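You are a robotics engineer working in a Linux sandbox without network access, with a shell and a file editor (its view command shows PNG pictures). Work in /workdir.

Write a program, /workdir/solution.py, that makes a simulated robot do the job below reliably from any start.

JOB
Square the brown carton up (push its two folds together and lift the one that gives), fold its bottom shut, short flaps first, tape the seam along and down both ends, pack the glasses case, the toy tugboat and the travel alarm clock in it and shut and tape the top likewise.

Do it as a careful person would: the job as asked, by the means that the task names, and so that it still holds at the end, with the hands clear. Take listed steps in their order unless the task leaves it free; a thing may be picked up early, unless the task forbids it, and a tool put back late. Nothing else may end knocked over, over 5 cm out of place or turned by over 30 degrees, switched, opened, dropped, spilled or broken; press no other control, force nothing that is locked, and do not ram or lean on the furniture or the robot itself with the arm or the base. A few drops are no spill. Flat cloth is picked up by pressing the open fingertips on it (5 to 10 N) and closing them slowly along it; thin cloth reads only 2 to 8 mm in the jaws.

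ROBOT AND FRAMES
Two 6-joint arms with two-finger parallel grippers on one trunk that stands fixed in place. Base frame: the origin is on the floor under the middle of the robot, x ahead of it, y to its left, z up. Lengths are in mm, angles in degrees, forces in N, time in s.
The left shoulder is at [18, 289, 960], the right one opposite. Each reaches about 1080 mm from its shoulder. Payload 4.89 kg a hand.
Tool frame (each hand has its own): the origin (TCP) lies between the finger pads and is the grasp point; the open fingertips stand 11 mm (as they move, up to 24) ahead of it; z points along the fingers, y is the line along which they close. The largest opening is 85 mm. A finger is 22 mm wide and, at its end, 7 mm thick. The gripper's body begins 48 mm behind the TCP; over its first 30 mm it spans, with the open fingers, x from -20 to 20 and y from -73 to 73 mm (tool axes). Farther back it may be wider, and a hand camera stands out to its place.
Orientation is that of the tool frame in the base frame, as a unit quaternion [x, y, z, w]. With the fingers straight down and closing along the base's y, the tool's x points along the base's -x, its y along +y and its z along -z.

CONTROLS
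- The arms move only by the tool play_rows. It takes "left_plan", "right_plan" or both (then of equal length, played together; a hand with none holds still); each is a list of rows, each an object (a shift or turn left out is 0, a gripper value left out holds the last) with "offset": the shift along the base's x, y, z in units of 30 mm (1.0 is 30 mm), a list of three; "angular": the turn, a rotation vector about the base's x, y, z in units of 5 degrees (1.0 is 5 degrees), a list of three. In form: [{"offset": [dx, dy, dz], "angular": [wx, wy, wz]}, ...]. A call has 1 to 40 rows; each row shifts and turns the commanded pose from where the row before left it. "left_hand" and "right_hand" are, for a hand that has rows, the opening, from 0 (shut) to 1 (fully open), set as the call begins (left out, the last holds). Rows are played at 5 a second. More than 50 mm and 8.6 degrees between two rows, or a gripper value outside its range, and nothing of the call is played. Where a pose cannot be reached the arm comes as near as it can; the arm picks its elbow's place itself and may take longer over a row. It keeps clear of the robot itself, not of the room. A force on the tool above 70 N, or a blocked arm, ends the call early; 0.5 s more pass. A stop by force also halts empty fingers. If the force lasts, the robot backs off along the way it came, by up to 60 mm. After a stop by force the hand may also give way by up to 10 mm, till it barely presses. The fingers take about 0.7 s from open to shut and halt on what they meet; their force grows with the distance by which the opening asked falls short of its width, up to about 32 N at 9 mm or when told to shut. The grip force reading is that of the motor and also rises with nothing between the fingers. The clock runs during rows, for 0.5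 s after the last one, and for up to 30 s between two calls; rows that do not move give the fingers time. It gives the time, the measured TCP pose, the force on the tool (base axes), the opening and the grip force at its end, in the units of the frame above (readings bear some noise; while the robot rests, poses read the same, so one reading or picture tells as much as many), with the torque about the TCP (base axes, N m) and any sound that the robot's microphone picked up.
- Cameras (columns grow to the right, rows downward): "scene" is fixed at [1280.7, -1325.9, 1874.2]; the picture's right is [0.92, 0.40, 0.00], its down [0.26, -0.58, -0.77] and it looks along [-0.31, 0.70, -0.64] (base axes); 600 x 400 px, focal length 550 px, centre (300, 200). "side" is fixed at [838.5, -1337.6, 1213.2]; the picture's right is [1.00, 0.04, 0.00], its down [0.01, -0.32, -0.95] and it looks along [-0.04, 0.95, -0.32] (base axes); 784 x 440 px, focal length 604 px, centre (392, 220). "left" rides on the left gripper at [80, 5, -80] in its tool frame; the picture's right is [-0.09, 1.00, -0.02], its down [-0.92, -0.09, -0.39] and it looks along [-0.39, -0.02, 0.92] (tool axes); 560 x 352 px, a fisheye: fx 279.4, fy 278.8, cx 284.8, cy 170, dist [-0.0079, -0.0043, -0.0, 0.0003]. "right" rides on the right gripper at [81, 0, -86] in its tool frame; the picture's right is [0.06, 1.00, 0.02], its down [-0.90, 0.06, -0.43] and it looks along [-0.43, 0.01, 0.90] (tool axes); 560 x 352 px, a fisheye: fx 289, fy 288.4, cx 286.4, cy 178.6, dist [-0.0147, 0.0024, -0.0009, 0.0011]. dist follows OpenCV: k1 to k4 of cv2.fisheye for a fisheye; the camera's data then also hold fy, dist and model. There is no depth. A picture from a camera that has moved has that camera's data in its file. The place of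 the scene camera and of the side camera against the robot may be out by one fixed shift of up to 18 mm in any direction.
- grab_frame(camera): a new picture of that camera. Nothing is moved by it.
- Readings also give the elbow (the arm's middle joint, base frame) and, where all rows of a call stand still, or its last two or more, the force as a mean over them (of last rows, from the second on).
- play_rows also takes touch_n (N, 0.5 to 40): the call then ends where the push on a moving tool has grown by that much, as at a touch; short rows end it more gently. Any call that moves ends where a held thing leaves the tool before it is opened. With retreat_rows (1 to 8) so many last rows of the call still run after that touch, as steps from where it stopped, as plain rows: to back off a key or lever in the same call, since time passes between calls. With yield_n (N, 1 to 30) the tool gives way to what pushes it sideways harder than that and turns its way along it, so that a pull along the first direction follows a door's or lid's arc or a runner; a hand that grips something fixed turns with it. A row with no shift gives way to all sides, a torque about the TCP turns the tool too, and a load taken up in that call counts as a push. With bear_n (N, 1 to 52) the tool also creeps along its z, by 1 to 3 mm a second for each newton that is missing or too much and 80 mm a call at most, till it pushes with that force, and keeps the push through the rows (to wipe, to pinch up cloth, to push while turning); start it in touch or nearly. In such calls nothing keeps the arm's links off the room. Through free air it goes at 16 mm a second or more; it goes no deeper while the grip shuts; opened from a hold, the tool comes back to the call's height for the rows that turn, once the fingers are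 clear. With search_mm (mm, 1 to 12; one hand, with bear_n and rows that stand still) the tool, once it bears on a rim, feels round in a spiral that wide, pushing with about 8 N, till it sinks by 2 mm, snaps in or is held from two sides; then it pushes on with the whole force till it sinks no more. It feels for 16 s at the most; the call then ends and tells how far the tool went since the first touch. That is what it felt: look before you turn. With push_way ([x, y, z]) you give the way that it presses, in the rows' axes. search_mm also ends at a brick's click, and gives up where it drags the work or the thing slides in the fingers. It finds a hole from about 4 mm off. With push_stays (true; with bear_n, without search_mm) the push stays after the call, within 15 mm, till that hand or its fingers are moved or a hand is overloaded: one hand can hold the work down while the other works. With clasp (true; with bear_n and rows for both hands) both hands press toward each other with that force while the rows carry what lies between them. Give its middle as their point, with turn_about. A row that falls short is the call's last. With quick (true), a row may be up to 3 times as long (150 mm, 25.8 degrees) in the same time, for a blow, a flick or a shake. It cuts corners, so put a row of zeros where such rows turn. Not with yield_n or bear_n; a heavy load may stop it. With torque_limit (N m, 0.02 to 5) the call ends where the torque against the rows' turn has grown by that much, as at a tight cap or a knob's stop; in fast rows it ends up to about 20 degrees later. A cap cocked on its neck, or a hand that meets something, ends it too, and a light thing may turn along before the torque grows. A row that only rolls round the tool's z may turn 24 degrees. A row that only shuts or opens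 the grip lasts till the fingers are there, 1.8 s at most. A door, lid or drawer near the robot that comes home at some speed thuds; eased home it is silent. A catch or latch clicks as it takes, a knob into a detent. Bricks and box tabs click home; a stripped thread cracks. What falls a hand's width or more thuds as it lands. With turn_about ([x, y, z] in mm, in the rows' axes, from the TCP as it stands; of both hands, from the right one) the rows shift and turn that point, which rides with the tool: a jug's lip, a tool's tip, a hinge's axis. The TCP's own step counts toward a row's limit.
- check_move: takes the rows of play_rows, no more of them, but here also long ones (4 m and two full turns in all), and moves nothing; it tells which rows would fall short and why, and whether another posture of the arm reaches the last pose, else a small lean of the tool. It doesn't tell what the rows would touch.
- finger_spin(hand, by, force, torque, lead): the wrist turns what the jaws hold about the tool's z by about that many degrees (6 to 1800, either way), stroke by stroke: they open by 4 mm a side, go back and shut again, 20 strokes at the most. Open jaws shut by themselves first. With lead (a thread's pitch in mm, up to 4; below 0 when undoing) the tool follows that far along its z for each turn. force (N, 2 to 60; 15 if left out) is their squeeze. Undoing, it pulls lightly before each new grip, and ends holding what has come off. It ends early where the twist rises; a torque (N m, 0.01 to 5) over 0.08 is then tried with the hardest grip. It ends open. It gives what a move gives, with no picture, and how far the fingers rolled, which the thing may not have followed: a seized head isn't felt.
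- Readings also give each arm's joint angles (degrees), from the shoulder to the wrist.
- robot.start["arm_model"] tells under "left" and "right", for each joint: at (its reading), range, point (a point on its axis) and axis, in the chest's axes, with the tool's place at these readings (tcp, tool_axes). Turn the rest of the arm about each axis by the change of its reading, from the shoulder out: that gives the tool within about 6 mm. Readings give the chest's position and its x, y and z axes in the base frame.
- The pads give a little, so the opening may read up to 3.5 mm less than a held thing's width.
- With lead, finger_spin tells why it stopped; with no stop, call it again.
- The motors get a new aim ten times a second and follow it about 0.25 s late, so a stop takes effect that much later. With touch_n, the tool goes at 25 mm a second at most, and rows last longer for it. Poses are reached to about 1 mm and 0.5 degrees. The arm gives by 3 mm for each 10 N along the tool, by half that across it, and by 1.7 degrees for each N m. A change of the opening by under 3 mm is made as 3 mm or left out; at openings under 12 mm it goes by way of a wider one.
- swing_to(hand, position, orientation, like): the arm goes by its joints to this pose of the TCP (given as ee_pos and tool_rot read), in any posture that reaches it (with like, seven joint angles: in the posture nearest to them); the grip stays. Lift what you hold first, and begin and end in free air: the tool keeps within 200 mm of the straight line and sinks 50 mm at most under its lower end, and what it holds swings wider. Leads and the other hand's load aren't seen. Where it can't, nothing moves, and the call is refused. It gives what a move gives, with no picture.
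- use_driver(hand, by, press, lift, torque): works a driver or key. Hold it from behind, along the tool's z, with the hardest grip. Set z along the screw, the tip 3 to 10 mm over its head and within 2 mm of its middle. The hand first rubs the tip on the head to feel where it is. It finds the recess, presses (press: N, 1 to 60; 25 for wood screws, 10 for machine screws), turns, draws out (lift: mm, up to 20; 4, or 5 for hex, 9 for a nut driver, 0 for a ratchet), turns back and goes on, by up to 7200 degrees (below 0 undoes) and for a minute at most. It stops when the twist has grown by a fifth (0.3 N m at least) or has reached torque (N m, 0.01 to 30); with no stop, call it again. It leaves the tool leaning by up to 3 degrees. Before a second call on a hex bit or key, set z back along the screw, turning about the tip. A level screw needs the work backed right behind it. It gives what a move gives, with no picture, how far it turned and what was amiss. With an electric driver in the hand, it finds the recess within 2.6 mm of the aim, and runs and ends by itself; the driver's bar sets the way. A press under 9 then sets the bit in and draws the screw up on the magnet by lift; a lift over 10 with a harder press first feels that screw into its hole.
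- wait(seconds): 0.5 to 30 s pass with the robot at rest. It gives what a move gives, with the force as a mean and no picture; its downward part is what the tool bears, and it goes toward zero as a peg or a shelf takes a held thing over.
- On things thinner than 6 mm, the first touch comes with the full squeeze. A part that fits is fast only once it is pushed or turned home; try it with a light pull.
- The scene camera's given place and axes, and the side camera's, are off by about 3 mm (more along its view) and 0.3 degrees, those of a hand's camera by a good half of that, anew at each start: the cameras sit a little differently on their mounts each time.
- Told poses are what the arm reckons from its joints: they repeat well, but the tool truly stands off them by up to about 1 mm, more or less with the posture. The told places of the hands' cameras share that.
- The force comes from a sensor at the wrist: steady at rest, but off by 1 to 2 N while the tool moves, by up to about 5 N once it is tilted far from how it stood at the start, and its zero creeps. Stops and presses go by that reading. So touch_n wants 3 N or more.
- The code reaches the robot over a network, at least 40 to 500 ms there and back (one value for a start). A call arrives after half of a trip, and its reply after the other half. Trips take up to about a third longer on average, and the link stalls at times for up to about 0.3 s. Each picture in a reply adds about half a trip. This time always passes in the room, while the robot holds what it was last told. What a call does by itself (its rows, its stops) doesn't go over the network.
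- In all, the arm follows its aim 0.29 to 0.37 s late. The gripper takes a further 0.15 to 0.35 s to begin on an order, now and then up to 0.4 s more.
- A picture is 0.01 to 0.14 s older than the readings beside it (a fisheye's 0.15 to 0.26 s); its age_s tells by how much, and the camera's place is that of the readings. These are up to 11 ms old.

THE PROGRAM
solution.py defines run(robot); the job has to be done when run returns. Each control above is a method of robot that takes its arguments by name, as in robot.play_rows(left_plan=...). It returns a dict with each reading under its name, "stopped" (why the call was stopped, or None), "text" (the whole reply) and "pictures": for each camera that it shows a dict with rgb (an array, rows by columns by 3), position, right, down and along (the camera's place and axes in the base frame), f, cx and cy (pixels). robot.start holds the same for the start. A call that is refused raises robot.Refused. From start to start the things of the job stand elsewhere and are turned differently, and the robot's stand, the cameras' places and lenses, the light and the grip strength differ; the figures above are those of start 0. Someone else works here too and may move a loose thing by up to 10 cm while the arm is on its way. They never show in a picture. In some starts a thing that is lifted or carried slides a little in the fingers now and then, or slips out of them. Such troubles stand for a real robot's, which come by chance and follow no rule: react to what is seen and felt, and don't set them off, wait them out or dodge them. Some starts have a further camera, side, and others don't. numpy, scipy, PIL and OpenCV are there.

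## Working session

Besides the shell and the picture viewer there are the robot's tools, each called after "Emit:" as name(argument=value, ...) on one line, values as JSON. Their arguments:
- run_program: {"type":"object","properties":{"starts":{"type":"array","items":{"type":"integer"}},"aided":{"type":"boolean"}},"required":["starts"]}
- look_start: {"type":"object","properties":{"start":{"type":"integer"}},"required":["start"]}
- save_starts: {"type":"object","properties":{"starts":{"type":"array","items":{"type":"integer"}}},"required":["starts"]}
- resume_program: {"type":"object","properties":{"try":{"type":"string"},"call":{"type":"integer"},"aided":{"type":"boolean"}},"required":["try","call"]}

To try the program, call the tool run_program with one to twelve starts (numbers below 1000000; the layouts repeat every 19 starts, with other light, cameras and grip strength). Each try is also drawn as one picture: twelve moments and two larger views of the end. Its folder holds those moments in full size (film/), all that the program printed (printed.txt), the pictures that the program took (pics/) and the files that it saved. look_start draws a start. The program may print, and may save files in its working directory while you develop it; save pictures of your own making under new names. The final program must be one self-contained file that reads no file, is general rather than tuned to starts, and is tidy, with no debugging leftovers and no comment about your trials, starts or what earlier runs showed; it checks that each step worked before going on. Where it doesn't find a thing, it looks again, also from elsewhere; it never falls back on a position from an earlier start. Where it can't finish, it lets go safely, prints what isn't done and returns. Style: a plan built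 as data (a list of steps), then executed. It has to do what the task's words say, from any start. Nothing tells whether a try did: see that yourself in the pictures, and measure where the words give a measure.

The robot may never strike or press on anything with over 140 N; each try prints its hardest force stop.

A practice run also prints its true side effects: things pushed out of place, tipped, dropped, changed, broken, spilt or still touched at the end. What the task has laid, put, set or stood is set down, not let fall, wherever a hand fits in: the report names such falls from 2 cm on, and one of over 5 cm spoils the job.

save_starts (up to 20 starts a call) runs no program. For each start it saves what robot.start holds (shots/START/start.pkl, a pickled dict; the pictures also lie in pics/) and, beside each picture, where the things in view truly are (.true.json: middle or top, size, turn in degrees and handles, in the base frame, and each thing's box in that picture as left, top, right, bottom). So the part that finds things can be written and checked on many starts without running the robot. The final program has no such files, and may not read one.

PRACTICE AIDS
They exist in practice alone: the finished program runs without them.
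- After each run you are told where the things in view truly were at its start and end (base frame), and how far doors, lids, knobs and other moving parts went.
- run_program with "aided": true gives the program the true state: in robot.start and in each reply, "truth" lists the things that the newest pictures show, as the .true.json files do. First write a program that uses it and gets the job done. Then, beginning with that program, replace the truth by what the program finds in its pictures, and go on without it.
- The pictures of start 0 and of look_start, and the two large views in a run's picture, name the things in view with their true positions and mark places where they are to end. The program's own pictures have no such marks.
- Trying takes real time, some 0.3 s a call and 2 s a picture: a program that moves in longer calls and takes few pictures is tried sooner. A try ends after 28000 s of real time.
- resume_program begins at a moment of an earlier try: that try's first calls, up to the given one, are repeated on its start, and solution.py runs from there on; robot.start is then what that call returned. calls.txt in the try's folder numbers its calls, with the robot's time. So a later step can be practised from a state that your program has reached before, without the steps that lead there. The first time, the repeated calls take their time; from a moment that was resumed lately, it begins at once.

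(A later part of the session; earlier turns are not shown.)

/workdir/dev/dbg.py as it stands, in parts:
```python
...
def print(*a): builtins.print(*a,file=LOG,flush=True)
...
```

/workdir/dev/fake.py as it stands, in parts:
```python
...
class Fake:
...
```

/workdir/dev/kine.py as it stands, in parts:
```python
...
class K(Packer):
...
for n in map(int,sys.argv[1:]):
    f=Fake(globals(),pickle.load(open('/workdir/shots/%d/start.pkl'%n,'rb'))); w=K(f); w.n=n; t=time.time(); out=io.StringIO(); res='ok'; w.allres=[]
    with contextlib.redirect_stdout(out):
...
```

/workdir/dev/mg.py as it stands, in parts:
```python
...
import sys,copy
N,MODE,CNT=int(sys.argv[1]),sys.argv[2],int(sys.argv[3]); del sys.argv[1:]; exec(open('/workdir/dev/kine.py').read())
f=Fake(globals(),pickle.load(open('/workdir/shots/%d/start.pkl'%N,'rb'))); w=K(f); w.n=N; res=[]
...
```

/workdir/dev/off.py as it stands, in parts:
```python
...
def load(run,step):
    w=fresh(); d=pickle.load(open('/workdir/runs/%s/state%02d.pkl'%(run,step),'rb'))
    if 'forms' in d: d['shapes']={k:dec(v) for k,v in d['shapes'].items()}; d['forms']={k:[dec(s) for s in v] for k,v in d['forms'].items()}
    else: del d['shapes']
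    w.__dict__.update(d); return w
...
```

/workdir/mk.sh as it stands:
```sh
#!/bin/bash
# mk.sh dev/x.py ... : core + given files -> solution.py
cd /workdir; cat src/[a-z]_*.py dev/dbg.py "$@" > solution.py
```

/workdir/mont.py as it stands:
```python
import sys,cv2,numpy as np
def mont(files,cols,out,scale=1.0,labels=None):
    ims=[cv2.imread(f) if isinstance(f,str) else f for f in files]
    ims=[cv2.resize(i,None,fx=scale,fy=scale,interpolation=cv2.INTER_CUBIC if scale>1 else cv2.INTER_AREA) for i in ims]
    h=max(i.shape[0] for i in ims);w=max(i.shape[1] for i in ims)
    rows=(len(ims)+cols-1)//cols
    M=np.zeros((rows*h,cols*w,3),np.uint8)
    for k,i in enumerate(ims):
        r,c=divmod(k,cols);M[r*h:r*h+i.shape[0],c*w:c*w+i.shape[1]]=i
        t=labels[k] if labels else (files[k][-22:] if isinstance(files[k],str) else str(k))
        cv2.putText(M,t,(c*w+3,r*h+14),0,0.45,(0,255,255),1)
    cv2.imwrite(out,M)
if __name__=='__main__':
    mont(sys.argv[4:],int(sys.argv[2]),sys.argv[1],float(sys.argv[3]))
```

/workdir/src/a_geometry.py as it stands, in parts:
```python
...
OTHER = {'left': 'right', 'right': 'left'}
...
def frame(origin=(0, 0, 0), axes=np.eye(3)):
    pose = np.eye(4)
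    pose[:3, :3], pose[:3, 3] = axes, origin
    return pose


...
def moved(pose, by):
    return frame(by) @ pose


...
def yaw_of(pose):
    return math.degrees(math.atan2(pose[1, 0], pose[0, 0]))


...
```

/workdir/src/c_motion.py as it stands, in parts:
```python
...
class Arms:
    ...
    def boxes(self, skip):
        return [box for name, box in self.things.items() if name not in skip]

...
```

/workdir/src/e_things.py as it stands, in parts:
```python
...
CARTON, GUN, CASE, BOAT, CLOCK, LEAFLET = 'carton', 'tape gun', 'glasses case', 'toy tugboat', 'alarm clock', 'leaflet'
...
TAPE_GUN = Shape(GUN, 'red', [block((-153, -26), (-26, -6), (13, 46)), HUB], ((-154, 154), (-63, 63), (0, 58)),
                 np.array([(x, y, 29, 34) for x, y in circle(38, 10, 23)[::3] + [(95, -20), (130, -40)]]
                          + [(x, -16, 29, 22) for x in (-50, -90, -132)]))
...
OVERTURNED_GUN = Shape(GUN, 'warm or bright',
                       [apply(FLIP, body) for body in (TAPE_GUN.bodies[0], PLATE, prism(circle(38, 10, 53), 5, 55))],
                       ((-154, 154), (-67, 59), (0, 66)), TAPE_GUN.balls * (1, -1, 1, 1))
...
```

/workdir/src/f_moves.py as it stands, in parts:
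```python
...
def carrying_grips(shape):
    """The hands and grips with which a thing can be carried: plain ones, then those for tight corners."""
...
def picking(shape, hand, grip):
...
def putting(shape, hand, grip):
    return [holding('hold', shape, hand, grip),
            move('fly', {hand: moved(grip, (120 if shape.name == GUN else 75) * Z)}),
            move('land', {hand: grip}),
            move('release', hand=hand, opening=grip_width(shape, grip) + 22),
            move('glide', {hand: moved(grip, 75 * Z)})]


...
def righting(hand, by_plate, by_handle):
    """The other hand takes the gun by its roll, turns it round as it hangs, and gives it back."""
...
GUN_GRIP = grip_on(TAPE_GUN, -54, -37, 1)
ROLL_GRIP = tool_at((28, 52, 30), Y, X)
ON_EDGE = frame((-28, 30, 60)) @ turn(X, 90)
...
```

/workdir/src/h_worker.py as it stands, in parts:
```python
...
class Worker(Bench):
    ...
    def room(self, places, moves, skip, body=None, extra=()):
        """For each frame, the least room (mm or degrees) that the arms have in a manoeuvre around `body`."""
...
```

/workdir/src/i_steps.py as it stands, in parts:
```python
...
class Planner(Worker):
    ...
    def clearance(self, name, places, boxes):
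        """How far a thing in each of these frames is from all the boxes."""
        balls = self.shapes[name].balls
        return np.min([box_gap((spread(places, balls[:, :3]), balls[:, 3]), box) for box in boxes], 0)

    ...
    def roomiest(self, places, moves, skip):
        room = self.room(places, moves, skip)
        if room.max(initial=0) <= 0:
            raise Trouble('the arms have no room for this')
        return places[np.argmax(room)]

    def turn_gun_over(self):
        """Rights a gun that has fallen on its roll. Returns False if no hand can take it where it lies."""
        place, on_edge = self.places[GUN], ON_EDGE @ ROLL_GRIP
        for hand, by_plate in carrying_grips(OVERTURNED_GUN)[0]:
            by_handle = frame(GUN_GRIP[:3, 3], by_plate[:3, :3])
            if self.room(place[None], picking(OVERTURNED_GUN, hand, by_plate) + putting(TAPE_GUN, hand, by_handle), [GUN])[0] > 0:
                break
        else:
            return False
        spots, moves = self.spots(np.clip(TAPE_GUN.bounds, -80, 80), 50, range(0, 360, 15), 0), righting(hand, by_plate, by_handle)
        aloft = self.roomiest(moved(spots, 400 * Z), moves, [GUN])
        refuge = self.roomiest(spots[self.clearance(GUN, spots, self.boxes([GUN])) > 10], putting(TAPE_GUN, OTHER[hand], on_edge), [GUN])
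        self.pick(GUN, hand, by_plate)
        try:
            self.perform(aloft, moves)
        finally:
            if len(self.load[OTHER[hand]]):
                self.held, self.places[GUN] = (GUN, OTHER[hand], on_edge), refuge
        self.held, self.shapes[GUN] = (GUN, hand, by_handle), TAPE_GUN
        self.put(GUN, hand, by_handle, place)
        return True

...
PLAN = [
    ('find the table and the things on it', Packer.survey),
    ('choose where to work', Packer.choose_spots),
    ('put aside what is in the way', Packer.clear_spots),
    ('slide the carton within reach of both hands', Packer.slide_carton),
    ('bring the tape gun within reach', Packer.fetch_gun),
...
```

```bash
cd /workdir && cat src/f_moves.py
```

```text
# ---------------------------------------------------------------- manoeuvres: lists of moves in a thing's frame

Move = collections.namedtuple('Move', 'kind ways options')
LEG = 47


def move(kind, *moments, **options):
    """A move through moments, each of which gives poses by hand. `kind` names the method of Worker that makes it."""
    return Move(kind, {hand: [moment[hand] for moment in moments] for hand in (moments[0] if moments else ())}, options)


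def within(place, moves):
    return [each._replace(ways={hand: [place @ pose for pose in way] for hand, way in each.ways.items()}) for each in moves]


def together(one, two):
    return [a._replace(ways={**a.ways, **b.ways}) for a, b in zip(one, two)]


def grip_on(shape, along, lean, camera):
    """A grip across a thing's y axis; the hand leans toward the thing's +x, and the camera is on that (+1) side or not."""
    point = (along, -16, 32) if shape is TAPE_GUN else (along, 0, max(31, shape.bounds[2][1] - 16))
    return tool_at(point, leaning(X, lean), camera * X)


def using_grips(shape):
    """The hands and grips with which a thing can be put to its use."""
    if shape.name == GUN:
        return [('right', GUN_GRIP)]
    along, lean = {CASE: (-10, -10), BOAT: (0, -10), CLOCK: (0, 25)}[shape.name]
    return [(hand, grip_on(shape, along * camera, lean * camera, camera)) for hand in HANDS for camera in (1, -1)]


def slipped(grip, x, y, sag):
    """Where the gun is, in the frame in which it was taken, after it has slid and sagged in the jaws."""
    return moved(turn_about(grip[:3, 3], Y, sag), (x, y, 0))


def made_up(grip, slide, sag):
    """The grip that puts the roller of a gun that has slipped where it belongs."""
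    return turn_about(ROLLER, Y, 0.35 * sag) @ inv(slipped(grip, slide, 0, sag)) @ grip


def carrying_grips(shape):
    """The hands and grips with which a thing can be carried: plain ones, then those for tight corners."""
    spare = shape.bounds[0][1] - 32
    plain, tight = [(0, 0, lean) for lean in (0, -25, 25)], [(90, 0, lean) for lean in (0, -30, 30)]
    if shape is TAPE_GUN:
        plain, tight = [(0, -60, lean) for lean in (0, -25, -50)], [(0, -60, 25)]
    elif shape is OVERTURNED_GUN:
        plain, tight = [(0, -33, lean) for lean in (0, -20, 20)], []
    elif spare > 0:
        tight = [(0, side * spare / 2, side * lean) for side in (-1, 1) for lean in (20, 42)]
    return [[(hand, turn(Z, yaw) @ grip_on(shape, along, lean, camera))
             for hand in HANDS for yaw, along, lean in kind for camera in (1, -1)] for kind in (plain, tight)]


def grip_width(shape, grip):
    if shape.name == GUN:
        return 22 if grip[0, 3] < -45 else 56
    return np.ptp(shape.bounds, axis=1) @ np.abs(grip[:3, 1])


def holding(kind, shape, hand, grip):
    load = np.column_stack([apply(inv(grip), shape.balls[:, :3]), shape.balls[:, 3]])
    return move(kind, hand=hand, width=grip_width(shape, grip), load=load)


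def picking(shape, hand, grip):
    return [move('fly', {hand: moved(grip, 75 * Z)}, opening=grip_width(shape, grip) + 22),
            move('verify', name=shape.name, hands=[hand]),
            move('creep', {hand: grip}),
            move('verify', name=shape.name, hands=[hand]),
            holding('take', shape, hand, grip),
            move('glide', {hand: moved(grip, 75 * Z)})]


def putting(shape, hand, grip):
    return [holding('hold', shape, hand, grip),
            move('fly', {hand: moved(grip, (120 if shape.name == GUN else 75) * Z)}),
            move('land', {hand: grip}),
            move('release', hand=hand, opening=grip_width(shape, grip) + 22),
            move('glide', {hand: moved(grip, 75 * Z)})]


def borrowing(shape, hand, grip):
    return picking(shape, hand, grip) + putting(shape, hand, grip)


def righting(hand, by_plate, by_handle):
    """The other hand takes the gun by its roll, turns it round as it hangs, and gives it back."""
    def passing(giver, grip, new_grip):
        return [holding('hold', TAPE_GUN, giver, grip),
                move('fly', {giver: grip}),
                move('fly', {OTHER[giver]: new_grip @ frame(-110 * Z)}, opening=STROKE),
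                move('creep', {OTHER[giver]: new_grip}),
                holding('take', TAPE_GUN, OTHER[giver], new_grip),
                move('release', hand=giver, opening=STROKE),
                move('glide', {giver: grip @ frame(-(220 if giver == hand else 110) * Z)})]

    sagged = turn_about(by_plate[:3, 3], Y, -9) @ by_plate
    return (within(ON_EDGE, passing(hand, FLIP @ sagged, ROLL_GRIP))
            + within(turn(Z, 180) @ ON_EDGE, passing(OTHER[hand], ROLL_GRIP, by_handle)))


def dragging(name, hand, touch, force, places, **options):
    """Fingertips press on a thing's top and take it along over the table, through poses given in its own frame."""
    return [move('fly', {hand: moved(touch @ frame(-30 * Z), 35 * Z)}, **options),
            move('verify', name=name, hands=[hand]),
            move('feel', {hand: moved(touch, 5 * Z)}, {hand: moved(touch, -force / 2.5 * Z)}, force=force, stiffness=3),
            move('glide', *[{hand: place @ moved(touch, -force / 2.5 * Z)} for place in places], step=8),
            move('glide', {hand: places[-1] @ moved(touch, 60 * Z)})]


def fingering(name, hand, touch, pull):
    return dragging(name, hand, touch, 19 if name == GUN else 5, [pull], opening=0)


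def raking(name, hand, touch, pull):
    """The far end of the glasses case, held on edge, stands in for a fingertip."""
    return [holding('hold', GLASSES_CASE, hand, RAKE_GRIP)] + dragging(name, hand, touch, 8, [pull])


def purchases(means, shape, home, pull):
    """The points of its top by which an arm that comes from `home` can draw a thing along `pull` without tipping it."""
    if shape is not TAPE_GUN:
        return [shape.bounds[2][1] * Z]
    hub, handle_end = np.array([38, 10, 56]), np.array([-138, -16, 47])
    if means is raking:
        return [hub - beyond * pull for beyond in (25, 20, 15)]
    return [handle_end, hub + 10 * home, hub + 20 * home]


def squaring(lifter):
    """Pushes the flat carton's folds together, raises the one at +x and bends the walls well past square."""
    def hold(push, lean=0):
        return tool_at((push - 185, 0, 1 + 22 * sin(lean)), leaning(-X, lean), -X, (-11, 0, 21))

    def lift(angle, push=0):
        lean, up = np.interp(angle, [40, 90], [0, -15]), np.interp(angle, [10, 50], [7.7, 20])
        radius, up = (np.interp(angle, [108, 125], [130, 112]), 0) if angle > 90 - lean else (150, up)
        point = (35 + radius * cos(angle) + 3.5 * sin(angle) - push, 0,
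                 3.5 + radius * sin(angle) - 3.5 * cos(angle) * min(1, angle / 40))
        return tool_at(point, leaning(X, lean), X, (-11, 0, 21 - up))

    def both(angle, push, z=0):
        return {holder: moved(hold(push, np.interp(angle, [20, 80], [0, 35])), z * Z),
                lifter: moved(lift(angle, push * (angle <= 20)), z * Z)}

    holder = OTHER[lifter]
    rise = [(3, 8), (4, 8), (6, 8), (8, 7.2), (10, 5.6), (13, 4), (16, 2.8), (20, 1.6)] + [(a, 2) for a in range(25, 111, 5)]
    return [move('fly', both(2, -14, 60), opening=51),
            move('verify', name=CARTON, hands=HANDS),
            move('glide', both(2, -14), step=10),
            move('feel', both(2, 2), both(2, 8), force=40, stiffness=6.6),
            move('glide', *[both(*each) for each in rise]),
            move('glide', {holder: moved(hold(-30, 35), 3 * Z)}, {holder: moved(hold(-60, 30), 100 * Z)},
                 {holder: moved(hold(-60, 10), 170 * Z)}),
            move('bear', *[{lifter: lift(angle)} for angle in range(115, 146, 5)], force=12),
            move('dwell', seconds=4),
            move('glide', *[{lifter: lift(angle)} for angle in range(125, 64, -10)], {lifter: moved(lift(65), (45, 0, 60))})]


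def turning(hand, before, after, degrees, lean, bias, goal=np.eye(4)):
    """One hand's share in clasping the carton by its ends and rolling it over, its middle from height `before` to `after`."""
    def clasp(place, height, share, gap):
        pose = tool_at(out * (HALF_LENGTH + gap), leaning(out, lean), camera * Z, (11 * camera, 0, 21))
        return {hand: place @ frame(height * Z) @ turn(X, bias + (share - 0.5) * degrees) @ pose}

    start, aloft = np.eye(4), 168 if degrees else before + 20
    out, camera = MIRROR[hand] * X, 1 if lean > 42 else -1
    return [move('fly', clasp(start, before + 30, 0, 50), opening=51),
            move('verify', name=CARTON, hands=HANDS),
            move('glide', clasp(start, before, 0, 40)),
            move('feel', clasp(start, before, 0, 1), clasp(start, before, 0, -4), force=12, stiffness=3.5, step=7),
            move('glide', clasp(start, aloft, 0, -4),
                 *[clasp(place, aloft, (k + 1) / 15, -4) for k, place in enumerate(between(start, goal, 15))]),
            move('glide', clasp(goal, after + 1, 1, -4), step=10),
            move('glide', clasp(goal, after + 1, 1, 15), step=5),
            move('glide', clasp(goal, after + 30, 1, 35))]


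def folding_short(middle):
    """Bends both short flaps far in, so that they stay nearly shut."""
    def on_flaps(angle, off=0, up=0):
        poses = {}
        for hand, side in MIRROR.items():
            out = side * X
            point = out * 112 + Z * (middle + 44 + up) + leaning(-out, angle) * 55 + leaning(out, 90 - angle) * (2 + off)
            poses[hand] = tool_at(point, leaning(out, 20), out, (np.interp(angle, [40, 100], [-11, 11]), 0, 24.5))
        return poses

    return [move('fly', on_flaps(0, 25, 60), opening=0),
            move('verify', name=CARTON, hands=HANDS),
            move('glide', on_flaps(0, 25), *[on_flaps(angle) for angle in np.linspace(0, 124, 14)], step=12),
            move('dwell', seconds=5, bearing=dict.fromkeys(HANDS, 1)),
            move('glide', on_flaps(100), on_flaps(80), on_flaps(60), on_flaps(30, 0, 90))]


def folding_long(middle, hand, side):
    """Folds a long flap by bearing on its edge, which doesn't push the carton away."""
    def on_edge(angle, up=0):
        hinge = out * 76.75 + Z * (middle + 48 + 1.75 * sin(angle) + up)
        point = hinge + leaning(-out, angle) * np.interp(angle, [15, 35], [72, 76])
        contact = np.interp(angle, [20, 75], [-2, -5]), 0, 21
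        return {hand: tool_at(point, leaning(out, np.interp(angle, [30, 75], [15, 26])), out, contact)}

    out = side * Y
    return [move('fly', on_edge(0, 40), opening=51),
            move('glide', on_edge(0, 10)),
            move('creep', *[on_edge(angle) for angle in range(0, 76, 5)], force=25),
            move('dwell', seconds=5, bearing={hand: 2.5}),
            move('glide', on_edge(60, 3), on_edge(45, 3), on_edge(30, 3), on_edge(20, 70), on_edge(-25, 110))]


def folding_first(middle, hand, side):
    """Folds a long flap while the other hand keeps the short ones down."""
    weight = tool_at(Z * (middle + 44) - 41 * side * Y, leaning(-side * Y, 14), -side * Y, (11, 0, 11))
    down, up = {OTHER[hand]: weight}, {OTHER[hand]: moved(weight, (0, 10 * side, 115))}
    return [move('fly', up, opening=STROKE),
            move('creep', down, force=15),
            *folding_long(middle, hand, side),
            move('glide', up)]


def taping(middle, grip, along, lean, twist):
    """The left hand keeps the flaps down while the gun rolls up one end, along the seam and down the other end."""
    def gun(x, z, pitch):
        nose = X * cos(pitch) - Z * sin(pitch)
        return {'right': frame((x, 0, z), np.column_stack([nose, np.cross(Y, nose), Y])) @ frame(-ROLLER) @ grip}

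    def astride(z):
        return {'left': tool_at((70, 0, z), leaning(X, 24), X, (11, 0, 11))}

    def beside(z):
        camera = 1 if lean < 40 else -1
        return {'left': placed(along, -66, z, twist - 90) @ tool_at(0 * Z, leaning(X, lean), camera * X, (11 * camera, 0, 22.5))}

    return within(placed(0, 0, middle + HALF_HEIGHT, 180), [
        holding('hold', TAPE_GUN, 'right', grip),
        move('fly', astride(95), opening=STROKE),
        move('verify', name=CARTON, hands=['left']),
        move('feel', astride(40), astride(0), astride(-2), force=16, stiffness=3),
        move('fly', gun(-185, -30, 72)),
        move('gauge', hand='right', grip=grip),
        move('roll', gun(-140, -LEG, 72), *[gun(-126, z, 72) for z in np.linspace(-LEG, -7, 4)], force=5.6, stiffness=0.6),
        move('hear', sound='rip'),
        move('glide', gun(-129, -7, 75), gun(-129, 3, 85), gun(-124, 12, 92), gun(-114, 16, 100), step=5),
        move('roll', gun(-104, 17, 108), *[gun(x, 12, 108) for x in np.linspace(-104, -25, 4)], force=7.5, stiffness=2.3),
        move('glide', astride(50)),
        move('fly', beside(55), opening=40),
        move('feel', beside(4), beside(-3), force=14, stiffness=3),
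        move('roll', gun(-25, 14, 108), *[gun(x, 12, 108) for x in np.linspace(-25, 106, 5)], force=7.5, stiffness=2.3),
        move('glide', gun(106, 15, 112), gun(116, 16, 124), gun(126, 11, 134), gun(131, 1, 141), step=5),
        move('roll', gun(131, -8, 141), *[gun(126, z, 141) for z in np.linspace(-8, -LEG, 4)], force=5.6, stiffness=0.7),
        move('glide', gun(120, -LEG, 124), step=5),
        move('hear', sound='snap'),
        move('glide', gun(150, 8 - LEG, 124), gun(175, 10, 120)),
        move('glide', beside(60))])


def tapings(middle):
    """For planning: each way to tape, every move made once with the gun sitting true and once with it sagged."""
    grips = [made_up(GUN_GRIP, 0, sag) for sag in (0, 8)]
    return [list(itertools.chain(*zip(*[taping(middle, grip, *weight) for grip in grips]))) for weight in WEIGHTS]


def packing(shape, hand, grip):
    """Lowers a thing to its place on the carton's floor; the hand is tilted so that it fits between the flaps."""
    x, y, tilt = {CASE: (-15, -26, -18), BOAT: (-15, 26, 18), CLOCK: (91 - shape.bounds[0][1] / 2, 0, 0)}[shape.name]
    height = 8 + grip[2, 3] * cos(tilt) + grip_width(shape, grip) / 2 * abs(sin(tilt))
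    pose = frame((x, y, height)) @ turn(X, tilt) @ turn(Z, 180 * (grip[0, 0] > 0)) @ frame(axes=grip[:3, :3])
    return [holding('hold', shape, hand, grip),
            move('fly', {hand: moved(pose, 205 * Z)}),
            move('verify', name=CARTON, hands=[hand]),
            move('land', {hand: pose}),
            holding('hold', shape, hand, grip),
            move('release', hand=hand, opening=grip_width(shape, grip) + 8),
            move('glide', {hand: pose @ frame(-25 * Z)}, {hand: moved(pose, 205 * Z)}, step=12)]


GUN_GRIP = grip_on(TAPE_GUN, -54, -37, 1)
ROLL_GRIP = tool_at((28, 52, 30), Y, X)
ON_EDGE = frame((-28, 30, 60)) @ turn(X, 90)
RAKE_GRIP = tool_at((-54, 0, 26), leaning(X, -50), X)

# The variants among which the roomiest is chosen.
CLASPS = list(itertools.product((55, 45, 65, 28, 36), (0, 15, -15, 30)))
WEIGHTS = [(0, 30, 20), (0, 50, 20), (50, 55, 0)]
SLANTS = {fingering: [tool_at(0 * Z, leaning(X, lean), Z) @ turn(Z, roll) @ frame((9, -roll / 4, -22))
                      for lean in range(21, 72, 3) for roll in (0, -20, 20)],
          raking: [turn(Y, pitch) @ turn(X, -roll * side) @ frame((-66, -24 * side, 12 * cos(roll) - 16)) @ RAKE_GRIP
                   for roll in (78, 65) for pitch in range(28, 15, -3) for side in (-1, 1)]}
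FOLDS = list(itertools.product(HANDS, (1, -1)))
```

```bash
cd /workdir && cat src/h_worker.py src/e_things.py
```

```text
# ---------------------------------------------------------------- judging and making manoeuvres

AMPLE = 25.0


def postures(places, moves):
    """Runs through a manoeuvre in many frames at once; yields hand, joints, riding spheres and whether it flew there."""
    opening, load = dict.fromkeys(HANDS, STROKE), dict.fromkeys(HANDS, NOTHING)
    for kind, ways, options in moves:
        for hand in [options['hand']] if 'hand' in options else ways:
            opening[hand] = options.get('opening', options.get('width', opening[hand]))
            load[hand] = NOTHING if kind == 'release' else options.get('load', load[hand])
        for moment in list(zip(*ways.values()))[::-3][::-1]:
            yield kind == 'fly', {hand: (joints_for(hand, places @ pose), np.vstack([hand_balls(opening[hand]), load[hand]]))
                                  for hand, pose in zip(ways, moment)}


def reach_room(places, moves):
    """For each frame, the degrees left to the joints' limits all through a manoeuvre."""
    room, last = np.full(len(places), AMPLE), {}
    for flown, moment in postures(places, moves):
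        for hand, (q, _) in moment.items():
            jump = 0 if flown else np.nan_to_num(np.abs(q - last[hand]).max(-1))
            room, last[hand] = np.min([room, joint_room(q), 100 - jump + 0 * room], 0), q
    return room


class Worker(Bench):
    """Makes manoeuvres. Each kind of move is a method that takes the hands' ways in the base frame."""

    def __init__(self, robot):
        super().__init__(robot)
        self.offset, self.slip, self.zero = {}, {}, self.forces()

    def room(self, places, moves, skip, body=None, extra=()):
        """For each frame, the least room (mm or degrees) that the arms have in a manoeuvre around `body`."""
        room = reach_room(places, moves)
        kept, balls = room > 0, {}
        for _, moment in postures(places[kept], moves) if kept.any() else ():
            balls.update({hand: arm_balls(hand, *posture) for hand, posture in moment.items()})
            gaps = [room[kept]] + ([link_gap(*balls.values())] if len(balls) == 2 else [])
            for hand in moment:
                centres, radii = part(balls[hand], LINKS)
                gaps += [own_gap(balls[hand]), (centres[..., 2] - radii).min(-1) - self.table]
                gaps += [box_gap(part(balls[hand], MOVING), box) for box in [*self.boxes(skip), *extra]]
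                if body:
                    local = (centres - places[kept, None, :3, 3]) @ places[kept, :3, :3]
                    gaps.append(box_gap((local, radii), box_around(np.eye(4), body.bounds)))
            room[kept] = np.min(gaps, 0)
        return room

    def best(self, place, variants, skip, body=None, least=0):
        """The first variant of a manoeuvre that has ample room in one frame, or else the one with most room."""
        chosen = None
        for moves in variants:
            room = self.room(place[None], moves, skip, body)[0] if least < AMPLE else least
            if room > least:
                chosen, least = moves, room
        if chosen is None:
            raise Trouble('the arms have no room for this')
        return chosen

    def perform(self, place, moves):
        moves = within(place, moves)
        first = next(hand for each in moves for hand in each.ways)
        self.make_way(first, [pose for each in moves for pose in each.ways.get(first, [])])
        self.sounds, self.offset, self.slip = [], dict.fromkeys(HANDS, 0 * Z), dict.fromkeys(HANDS, np.eye(4))
        for kind, ways, options in moves:
            if kind == 'fly':
                self.offset.update(dict.fromkeys(ways, 0 * Z))
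            ways = {hand: [moved(pose @ self.slip[hand], self.offset[hand]) for pose in way] for hand, way in ways.items()}
            getattr(self, kind)(ways, **options)
            trace(self, place, kind, ways)  # DEBUG

    def fly(self, ways, opening=None):
        for hand, (pose,) in ways.items():
            self.travel(hand, pose, opening)
        self.wait(0.5)
        self.zero.update({hand: self.force(hand) for hand in ways})

    def glide(self, ways, step=20):
        self.play(ways, step, rest=3)

    def feel(self, ways, force, stiffness, step=10):
        """Goes toward the last pose as far as it takes to push with that force; later poses are shifted alike."""
        zero = self.forces()
        self.glide({hand: way[:-1] for hand, way in ways.items()}, step)
        self.press({hand: unit((way[-1] - way[-2])[:3, 3]) for hand, way in ways.items()}, force, stiffness, zero)
        for hand, way in ways.items():
            self.offset[hand] = self.offset[hand] + (self.aim[hand] - way[-1])[:3, 3]

    def roll(self, ways, force, stiffness):
        """Comes down on a surface from the first pose, and keeps pressing on it through the others."""
        (hand, (clear, *way)), = ways.items()
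        self.glide({hand: [clear]}, 8)
        zero, toward, depth = self.forces(), unit((way[0] - clear)[:3, 3]), 0
        for pose in way:
            self.glide({hand: [moved(pose, depth * toward)]}, 7)
            self.press({hand: toward}, force, stiffness, zero)
            depth = (self.aim[hand] - pose)[:3, 3] @ toward
        self.offset[hand] = self.offset[hand] + (depth - force / stiffness) * toward

    def creep(self, ways, force=6):
        if self.play(ways, 5, rest=3, touch_n=force):
            raise Trouble('something is in the way of the %s hand' % ' or the '.join(ways))

    def bear(self, ways, force):
        self.play(ways, 2.5, rest=3, touch_n=force)

    def land(self, ways):
        (hand, (pose,)), = ways.items()
        touched = self.play({hand: moved(pose, 15 * Z)}, 5, touch_n=10) or self.play({hand: moved(pose, -15 * Z)}, 1.2, touch_n=4)
        if not touched or distance(self.aim[hand], pose)[0] > 35:
            raise Trouble('the %s hand cannot set its load down' % hand)

    def dwell(self, _, seconds, bearing=None):
        self.wait(seconds)
        for hand, force in (bearing or {}).items():
            if np.linalg.norm(self.force(hand) - self.zero[hand]) < force:
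                raise Trouble('the %s hand has missed its flap' % hand)

    def hear(self, _, sound):
        if sound not in ' '.join(self.sounds):
            raise Trouble('the tape was not heard to ' + sound)

    def take(self, _, hand, width, load):
        self.grip(hand, 0)
        self.hold(_, hand, width, load)

    def hold(self, _, hand, width, load):
        if not 0.6 * width < self.opening(hand) < width + 8:
            raise Trouble('the %s hand does not hold what it should' % hand)
        self.load[hand] = load

    def gauge(self, _, hand, grip):
        """Sees from its hub how far the gun has slid and sagged in the jaws; later poses make up for that."""
        gun = self.pose(hand) @ inv(grip)
        sight = Sight((self.shot(hand)[0], (NOTHING[:, :3], NOTHING[:, 3])), gun @ frame((30, 5, 55)), (55, 55), 0.7)
        sight.colour -= math.log(255)
        found = fit([sight], 'red', [HUB], [(0, 0, sag) for sag in (0, 8, 16)], lambda *slip: gun @ slipped(grip, *slip))
        change = inv(gun) @ found.pose
        x, sag = (change @ grip - grip)[0, 3], math.degrees(math.asin(change[0, 2]))
        print('  gauge %.1f %.1f q%.2f' % (x, sag, found.quality))  # DEBUG
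        if found.quality < 0.4 or abs(x) > 20 or abs(sag) > 16:
            raise Trouble('the tape gun sits askew in the hand')
        self.slip[hand] = inv(grip) @ made_up(grip, x, sag)

    def release(self, _, hand, opening):
        self.load[hand] = NOTHING
        self.grip(hand, opening)

    def verify(self, _, name, hands):
        """Makes sure, from where the hands hover, that a thing still is where it was seen."""
        sights = [self.sight(self.shot(hand), self.others(name)) for hand in hands]
        shape = self.shapes[name]
        misfit = doubt(sights, shape.tint, [apply(self.places[name], body) for body in shape.bodies])
        print('  verify %s %.2f' % (name, misfit))  # DEBUG
        if misfit > self.doubts.get(name, 0.15) + 0.2:
            self.doubts[name] = misfit
            raise Trouble('the %s has moved' % name)


# ---------------------------------------------------------------- the things, each in a frame that lies on the table

Shape = collections.namedtuple('Shape', 'name tint bodies bounds balls', defaults=[NOTHING])
CARTON, GUN, CASE, BOAT, CLOCK, LEAFLET = 'carton', 'tape gun', 'glasses case', 'toy tugboat', 'alarm clock', 'leaflet'
GOODS = (CASE, BOAT, CLOCK)
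HALF_LENGTH, HALF_WIDTH, HALF_HEIGHT, FLAP = 113.75, 78.5, 50.0, 74.0
AJAR = 45.0
ROLLER = np.array([141.5, -50.5, 29])


def card(*bodies):
    points = np.vstack(bodies)
    return Shape(CARTON, 'brown', list(bodies), np.column_stack([points.min(0), points.max(0)]))


def lying(near, far):
    return card(block((-HALF_LENGTH, HALF_LENGTH), (-near, far), (0, 2 * HALF_WIDTH)))


def standing(middle, short=0, near=0, far=None):
    """The carton with its middle at that height, and its upper flaps (short, long at -y, long at +y) folded by these angles."""
    def flap(out, hinge, half, angle):
        return np.array([out * hinge + np.cross(Z, out) * along + Z * rim + leaning(-out, angle) * up
                         for along in (-half, half) for up in (0, FLAP)])

    rim = middle + HALF_HEIGHT
    return card(*[flap(out, HALF_LENGTH, HALF_WIDTH - 5, short) - 4 * Z for out in (-X, X)],
                flap(-Y, HALF_WIDTH, HALF_LENGTH - 5, near), flap(Y, HALF_WIDTH, HALF_LENGTH - 5, near if far is None else far),
                block((-HALF_LENGTH, HALF_LENGTH), (-HALF_WIDTH, HALF_WIDTH), (0, rim)))


def closed(middle):
    """The carton with its upper flaps down; its bounds leave them room to spring back."""
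    return standing(middle, 90, 90)._replace(bounds=standing(middle, 90, AJAR).bounds)


def small(name, tint, size, outline, low, high):
    """A thing to be packed. Its tint shows within an outline, of which the half at +y is given, between two heights."""
    x, y, z = np.array(size) / 2
    body = prism([(u, side * v) for u, v in outline for side in (-1, 1)], low, high)
    return Shape(name, tint, [body], ((-x, x), (-y, y), (0, 2 * z)),
                 block(np.array([-1, 0, 1]) * max(x - y, 0), [0], [z], [max(y, z) + 6]))


def tent(*profile):
    """The standing leaflet; as the light falls, its front shows alone or together with its prop."""
    body = np.array([(x, y, z) for x in (-210, 210) for y, z in profile], float)
    return Shape(LEAFLET, 'printed', [body], ((-210, 210), (-96, 96), (0, 265)))


FLAT = card(block((-185, 185), (-123, 123), (2, 9)))._replace(
    balls=block(np.linspace(-185, 185, 13), np.linspace(-123, 123, 9), [5], [0]))
LABEL = block((25, 125), (-30, 30), [8])
TAPE_ROLL = prism(circle(38, 10, 55) + circle(141, -50, 14), 0, 56)
HUB = prism(circle(36.5, 10, 36), 54, 55)
TAPE_GUN = Shape(GUN, 'red', [block((-153, -26), (-26, -6), (13, 46)), HUB], ((-154, 154), (-63, 63), (0, 58)),
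                 np.array([(x, y, 29, 34) for x, y in circle(38, 10, 23)[::3] + [(95, -20), (130, -40)]]
                          + [(x, -16, 29, 22) for x in (-50, -90, -132)]))
FLIP = turn_about(np.array([0, -2, 29]), X, 180)
PLATE = prism([(-42, -32), (-42, 25), (64, 26), (146, -46), (138, -56)], 0, 2)
OVERTURNED_GUN = Shape(GUN, 'warm or bright',
                       [apply(FLIP, body) for body in (TAPE_GUN.bodies[0], PLATE, prism(circle(38, 10, 53), 5, 55))],
                       ((-154, 154), (-67, 59), (0, 66)), TAPE_GUN.balls * (1, -1, 1, 1))
GLASSES_CASE = small(CASE, 'blue', (140, 52, 32), [(-70, 18), (-62, 26), (62, 26), (70, 18)], 4, 28)
SHAPES = [
    tent((-96, 0), (40, 265)),
    tent((-96, 0), (40, 265), (96, 0)),
    TAPE_GUN,
    OVERTURNED_GUN,
    FLAT,
    GLASSES_CASE,
    small(CASE, 'blue', (140, 32, 52), [(-69, 14), (69, 14)], 4, 48),
    small(BOAT, 'red', (92, 42, 44), [(-46, 14), (-36, 21), (15, 21), (46, 0)], 6, 22),
    small(BOAT, 'red', (92, 60, 42), [(-44, 11), (44, 11)], 2, 40),
    small(CLOCK, 'yellow', (30, 56, 54), [(-14, 27), (14, 27)], 3, 49),
    small(CLOCK, 'yellow', (54, 56, 30), [(-26, 27), (26, 27)], 2, 28)]


def box_around(pose, bounds):
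    return pose @ frame(np.mean(bounds, 1)), np.ptp(bounds, axis=1) / 2
```

```bash
cd /workdir && cat dev/kine.py | head -80; cat > tmp/dg8.py <<'E'
import sys
N=8; del sys.argv[1:]; exec(open('/workdir/dev/kine.py').read())
f=Fake(globals(),pickle.load(open('/workdir/shots/%d/start.pkl'%N,'rb'))); w=K(f); w.n=N
for i,(text,step,*a) in enumerate(PLAN):
    step=getattr(K,step.__name__)
    if i in (10,19):
        place=w.places[GUN]; on_edge=ON_EDGE@ROLL_GRIP
        spots=w.spots(np.clip(TAPE_GUN.bounds,-80,80),50,range(0,360,15),0)
        for hand,by_plate in carrying_grips(OVERTURNED_GUN)[0]:
            by_handle = frame(GUN_GRIP[:3, 3], by_plate[:3, :3])
            r=w.room(place[None], picking(OVERTURNED_GUN, hand, by_plate) + putting(TAPE_GUN, hand, by_handle), [GUN])[0]
            if r>0:
                moves=righting(hand,by_plate,by_handle)
                print(i,hand,by_plate[:3,0].round(1),round(r),[round(w.room(moved(spots,h*Z),moves,[GUN]).max()) for h in (300,400,500)],
                      round(w.room(spots[w.clearance(GUN,spots,w.boxes([GUN]))>10],putting(TAPE_GUN,OTHER[hand],on_edge),[GUN]).max()))
    with contextlib.redirect_stdout(io.StringIO()): step(w,*a)
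E
time python3 tmp/dg8.py
```

```text
"""Kinematic run of the whole plan on a true layout (no pictures, no forces)."""
exec(open('/workdir/dev/off.py').read())
sys.path.insert(0,'/workdir/dev'); from fake import Fake
def trace(*a): pass
class K(Packer):
    def survey(s):
        bench(s.n,s)
        for h in HANDS:
            p=s.robot.start['pictures'][h]; s.mounts[h]=inv(s.pose(h))@frame(p['position'],Rotation.from_matrix(np.column_stack([p[a] for a in('right','down','along')])).as_matrix())
        s.play({h:lookout(h) for h in HANDS})
    def shot(s,h): s.eye=(s.pose(h)@s.mounts[h])[:3,3]
    def sight(s,*a): return None
    def recognise(s,name,sights,least):
        if name==CARTON:
            s.note(name,s.places[name],s.forms[name][0]); F=s.forms[name]
            if len(F)>1 and F[0] is not F[1]:
                v=Sight.__new__(Sight); v.plane,v.half,v.cell=s.top,HALF_TABLE,1.5; v.eye=apply(inv(s.top),s.eye); v.seen=np.zeros((int(s.half[1]/.75),int(s.half[0]/.75)))
                a,b=(v.covered([apply(s.places[name],x) for x in f.bodies]) for f in F); print('x%d'%((a^b).sum()/100))
        return True
    def feel(s,ways,force,stiffness,step=10): s.glide(ways)
    def land(s,ways): s.glide(ways)
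    def roll(s,ways,**k): s.glide(ways)
    def is_taped(s,top):
        for end in (s.places[CARTON],s.places[CARTON]@turn(Z,180)): s.look(box_around(end, ((40, HALF_LENGTH), (-60, 60), (top - 70, top))), 25,dict.fromkeys(HANDS,end[:3,0]),(45,55))
        return True
    def dwell(s,*a,**k): pass
    def gauge(s,*a,**k): pass
    def hear(s,*a,**k): pass
    def verify(s,*a,**k): pass
    def take(s,_,hand,width,load): s.grip(hand,width); s.load[hand]=load
def px(p): return np.int32(np.stack([(750-p[...,1])*0.22,(1500-p[...,0])*0.22],-1))
def draw(w,first):
    im=np.full((300,390,3),255,'u1'); h=w.half
    def hull(pts): return cv2.convexHull(px(pts))
    cv2.fillConvexPoly(im,hull(apply(w.top,block((-h[0],h[0]),(-h[1],h[1]),[0]))),(215,215,215))
    for b in w.allres: cv2.fillConvexPoly(im,hull(corners(b)),(170,230,170))
    C={LEAFLET:(100,100,100),CARTON:(60,120,180),CASE:(200,60,0),BOAT:(0,0,200),CLOCK:(0,190,190),GUN:(0,100,255)}
    for n,c in C.items():
        for B in FIRST[n].bodies:
            cv2.polylines(im,[hull(apply(first[n],B))],True,c)
            cv2.fillConvexPoly(im,hull(apply(w.mid[n],B)),c)
    if w.work_spot is not None: cv2.polylines(im,[hull(apply(w.work_spot,standing(50,0).bodies[0]))],True,(0,0,0))
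    cv2.putText(im,str(w.n),(3,16),0,0.6,(0,0,0),2); cv2.imwrite('/tmp/k%02d.png'%w.n,im)
import io,contextlib,os
for n in map(int,sys.argv[1:]):
    f=Fake(globals(),pickle.load(open('/workdir/shots/%d/start.pkl'%n,'rb'))); w=K(f); w.n=n; t=time.time(); out=io.StringIO(); res='ok'; w.allres=[]
    with contextlib.redirect_stdout(out):
        for i,(text,step,*a) in enumerate(PLAN):
            try: step=getattr(K,step.__name__); step(w,*a)
            except Trouble as e: res='FAIL %s: %s'%(text,e); break
            finally:
                if i==0: first=dict(w.places)
                if i==1: w.allres=sum(w.reserved.values(),[])
                if i<=4: w.mid=dict(w.places)
    draw(w,first)
    L=[l.strip() for l in out.getvalue().split('\n') if l and 'locate' not in l and 'arms gap' not in l]
    print(n,res,'sim %.0f cpu %.0f'%(f.t,time.time()-t),'; '.join(L).replace('.  ',' ').replace('. ',' ') if os.environ.get('V') else '',flush=True)
10 right [0.9 0.  0.3] 22 [7, -99, -99] 25
10 right [-0.9  0.  -0.3] 25 [8, -99, -99] 25
19 right [0.9 0.  0.3] 22 [7, -99, -99] 25
19 right [-0.9  0.  -0.3] 25 [8, -99, -99] 25
real	0m21.081s
user	0m20.721s
sys	0m0.233s
```

```bash
cd /workdir && python3 - <<'E'
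import sys; sys.path.insert(0,'dev'); from ed import sub
sub('src/i_steps.py',("""        spots, moves = self.spots(np.clip(TAPE_GUN.bounds, -80, 80), 50, range(0, 360, 15), 0), righting(hand, by_plate, by_handle)
        aloft = self.roomiest(moved(spots, 400 * Z), moves, [GUN])
        refuge = self.roomiest(spots[self.clearance(GUN, spots, self.boxes([GUN])) > 10], putting(TAPE_GUN, OTHER[hand], on_edge), [GUN])
""","""        moves = righting(hand, by_plate, by_handle)
        spots = self.spots(np.clip(TAPE_GUN.bounds, -80, 80), 50, range(0, 360, 15), 0)
        free = spots[self.clearance(GUN, spots, self.boxes([GUN])) > 10]
        aloft = self.roomiest(np.concatenate([moved(spots, height * Z) for height in (220, 280, 340, 400)]), moves, [GUN])
        refuge = self.roomiest(free, putting(TAPE_GUN, OTHER[hand], on_edge), [GUN])
        print('  aloft', aloft[:3, 3].round(), round(yaw_of(aloft)), self.room(aloft[None], moves, [GUN]))  # DEBUG
"""))
E
(for n in 8 3; do python3 dev/mg.py $n o 2 & done; wait)
```

```text
8 o OdP O O O
3 o OP OP O O
```

```bash
cd /workdir && ./mk.sh dev/x217.py && cat lg.sh pm.sh && cat dev/dbg.py
```

```text
#!/bin/bash
# lg.sh RUN_startN FIRST [LAST]: log of plan steps
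sed -n "/^$2 /,/^$(( ${3:-$2} + 1 )) /p" /workdir/runs/$1/log.txt | sed 's/array(//; s/\.,/,/g; s/, */,/g; s/\[ */[/g; s/\.\])/]/; s/^ */ /; s/ off o/ o/g; s/np.float64//g; s/; the commanded pose.*//' | cut -c1-${W:-150}
#!/bin/bash
# pm.sh RUN cols scale num... -> /tmp/a.png
cd /workdir; R=$1; C=$2; S=$3; shift 3; python3 mont.py /tmp/a.png $C $S $(for n in "$@"; do ls runs/$R/pics/$(printf %03d $n)_*.png; done)


import pickle, base64, builtins
LOG=open('log.txt','w')
def print(*a): builtins.print(*a,file=LOG,flush=True)
def truth(a,cam='scene'):
    t=a.robot.grab_frame(camera=cam).get('truth')
    if isinstance(t,dict): t=t.get('things',t)
    return {x['name']:x for x in t or []}
def ang(a,keys='',cam='scene'):
    T=truth(a,cam); d={''.join(w[0] for w in n.split()[2:]):t['now'] for n,t in T.items() if 'now' in t}
    s=' '.join('%s=%s'%kv for kv in d.items())
    t=T.get('brown carton inside')
    return s+(' box %s %s'%(t['top'],t['yaw']) if t else '')
def where(a):
    T=truth(a); return '; '.join('%s %s %s'%(n.split()[-1],t.get('middle',t.get('centre')),t.get('yaw')) for n,t in T.items() if 'carton' not in n)
VERBOSE=[False]
def trace(a,place,kind,ways):
    if VERBOSE[0] and kind in('roll','glide','feel','land','dwell','take'):
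        print('   ',kind,' | '.join('%s F%s off%s o%.0f'%(h[0],(place[:3,:3].T@(a.force(h)-a.zero[h])).round(1).tolist(),(place[:3,:3].T@a.offset[h]).round(1).tolist() if kind in('feel','roll') else '',a.opening(h))+(' g%.0f'%a.reply[h+'_gripper_force'] if kind=='take' else '') for h in ways or HANDS).replace(', ',','),a.sounds[-1:] or '','t%.0f'%a.reply['time'])
KEEP='aim load table things top half places shapes forms mounts work_spot flat_spot reserved lane quarter side'.split()
KNOWN=[s for s in SHAPES if s is not OVERTURNED_GUN]+[a for p in PLAN for a in p if isinstance(a,Shape)]+[OVERTURNED_GUN]
def enc(s): return next((i for i,k in enumerate(KNOWN) if k is s),tuple(s))
def dec(s): return KNOWN[s] if isinstance(s,int) else Shape(*s)
def dump(w,i):
    d={k:getattr(w,k) for k in KEEP if hasattr(w,k)}; d['shapes']={k:enc(v) for k,v in w.shapes.items()}; d['forms']={k:[enc(s) for s in v] for k,v in w.forms.items()}
    pickle.dump(d,open('state%02d.pkl'%i,'wb'))
def restore(w,text):
    d=pickle.loads(base64.b64decode(text)); d['shapes']={k:dec(v) for k,v in d['shapes'].items()}; d['forms']={k:[dec(s) for s in v] for k,v in d['forms'].items()}; w.__dict__.update(d)
TN={LEAFLET:'leaflet',GUN:'red tape gun',CASE:'glasses case',BOAT:'toy tugboat',CLOCK:'travel alarm clock'}
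TRUTH={}
class Spy:
    def __init__(s,r): s.r=r
    def __getattr__(s,k): return getattr(s.r,k)
    def grab_frame(s,camera):
        g=s.r.grab_frame(camera=camera); t=g.get('truth')
        if isinstance(t,dict): t=t.get('things',t)
        TRUTH.clear(); TRUTH.update({x['name']:x for x in t or []}); return g
def seen(w,name,fits,sights):
    f,shape=max(fits,key=lambda p:(p[0].quality>0.55,p[0].cover)); e=''
    if f.pose is not None:
        t=TRUTH.get(TN.get(name,'brown carton inside'))
        if t and shape is not FLAT:
            d=apply(inv(f.pose),t.get('centre',t.get('top'))); e='err %.0f %.0f %.0f'%(d[0],d[1],wrap(t['yaw']-yaw_of(f.pose),90))+(' tilt %d'%t['tilt'] if t.get('tilt') else '')
        e='(%.0f,%.0f) %.0f '%(*f.pose[:2,3],yaw_of(f.pose))+e
    print('  locate' if len(sights)==1 else '  find',name.split()[-1],e,' '.join('%.2f/%.0f'%(p[0].quality,p[0].cover) for p in fits))
def troubled(w,e):
    print('TROUBLE',e,'t%.0f'%w.reply['time']); builtins.print('T',STEP[0],e[:110]); print('  TRUTH',ang(w),where(w))
STEP=[0]
def dev_run(robot,first=0,last=99,state=None,verbose=True):
    VERBOSE[0]=verbose; w=Packer(Spy(robot))
    if state: restore(w,state)
    for i,(text,step,*a) in enumerate(PLAN):
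        if first<=i<=last:
            dump(w,i); print(i,text,'t%.1f'%w.reply['time']); STEP[0]=i
            if not w.attempt(text,step,*a): builtins.print('GAVE UP'); return
            if verbose and i>4: print('  TRUTH',ang(w))
    dump(w,last+1); print(last+1,'end','t%.1f'%w.reply['time'])
```

Emit:
resume_program(try="059_start217", call=488, aided=true)

```text
start 217: the program ran to its end; ended at 2130 s after 232 calls; force stops 0; side effects: none; picture: runs/061_start217/film.png
truly, at the start (base frame, mm): brown carton middle [840.0, -325.0, 718.0], turned -56.0 degrees; glasses case middle [692.0, -242.0, 733.0], turned -129.0 degrees; brown carton inside top [805.0, -349.0, 795.0], turned -56.0 degrees; toy tugboat middle [720.0, -53.0, 739.0], turned 131.0 degrees; travel alarm clock middle [843.0, -151.0, 744.0], turned 12.0 degrees; brown carton left bottom flap middle [752.0, -342.0, 725.0], turned to 0.0 degrees (shut 90.0, open 0.0); brown carton front bottom flap middle [769.0, -374.0, 718.0], turned to 0.0 degrees (shut 90.0, open 0.0); brown carton back bottom flap middle [853.0, -498.0, 727.0], turned to 0.0 degrees (shut 90.0, open 0.0)
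truly, at the end (base frame, mm): brown carton middle [690.0, -16.0, 767.0], turned -51.0 degrees
truly, parts that move: brown carton left bottom flap turns from 90 (shut) to 0 (open) degrees: 0 at the start, 0 to 89.7 on the way, 89.7 at the end; brown carton front bottom flap turns from 90 (shut) to 0 (open) degrees: 0 at the start, 0 to 90 on the way, 90 at the end; brown carton back bottom flap turns from 90 (shut) to 0 (open) degrees: 0 at the start, 0 to 90 on the way, 90 at the end; brown carton front top flap turns from 90 (shut) to 0 (open) degrees: 42.1 at the start, 42.1 to 90.3 on the way, 89.9 at the end; brown carton back top flap turns from 90 (shut) to 0 (open) degrees: 42.7 at the start, 42.7 to 90.3 on the way, 90.2 at the end; brown carton right top flap turns from 90 (shut) to 0 (open) degrees: 86.3 at the start, 86.3 to 90 on the way, 89.9 at the end; brown carton left top flap turns from 90 (shut) to 0 (open) degrees: 86.3 at the start, 86.3 to 90 on the way, 89.9 at the end; brown carton right wall turns from 90 (shut) to 0 (open) degrees: 89.8 at the start, 89.8 to 89.8 on the way, 89.8 at the end
T 0 the tape gun sits askew in the hand
T 0 the tape gun sits askew in the hand
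```

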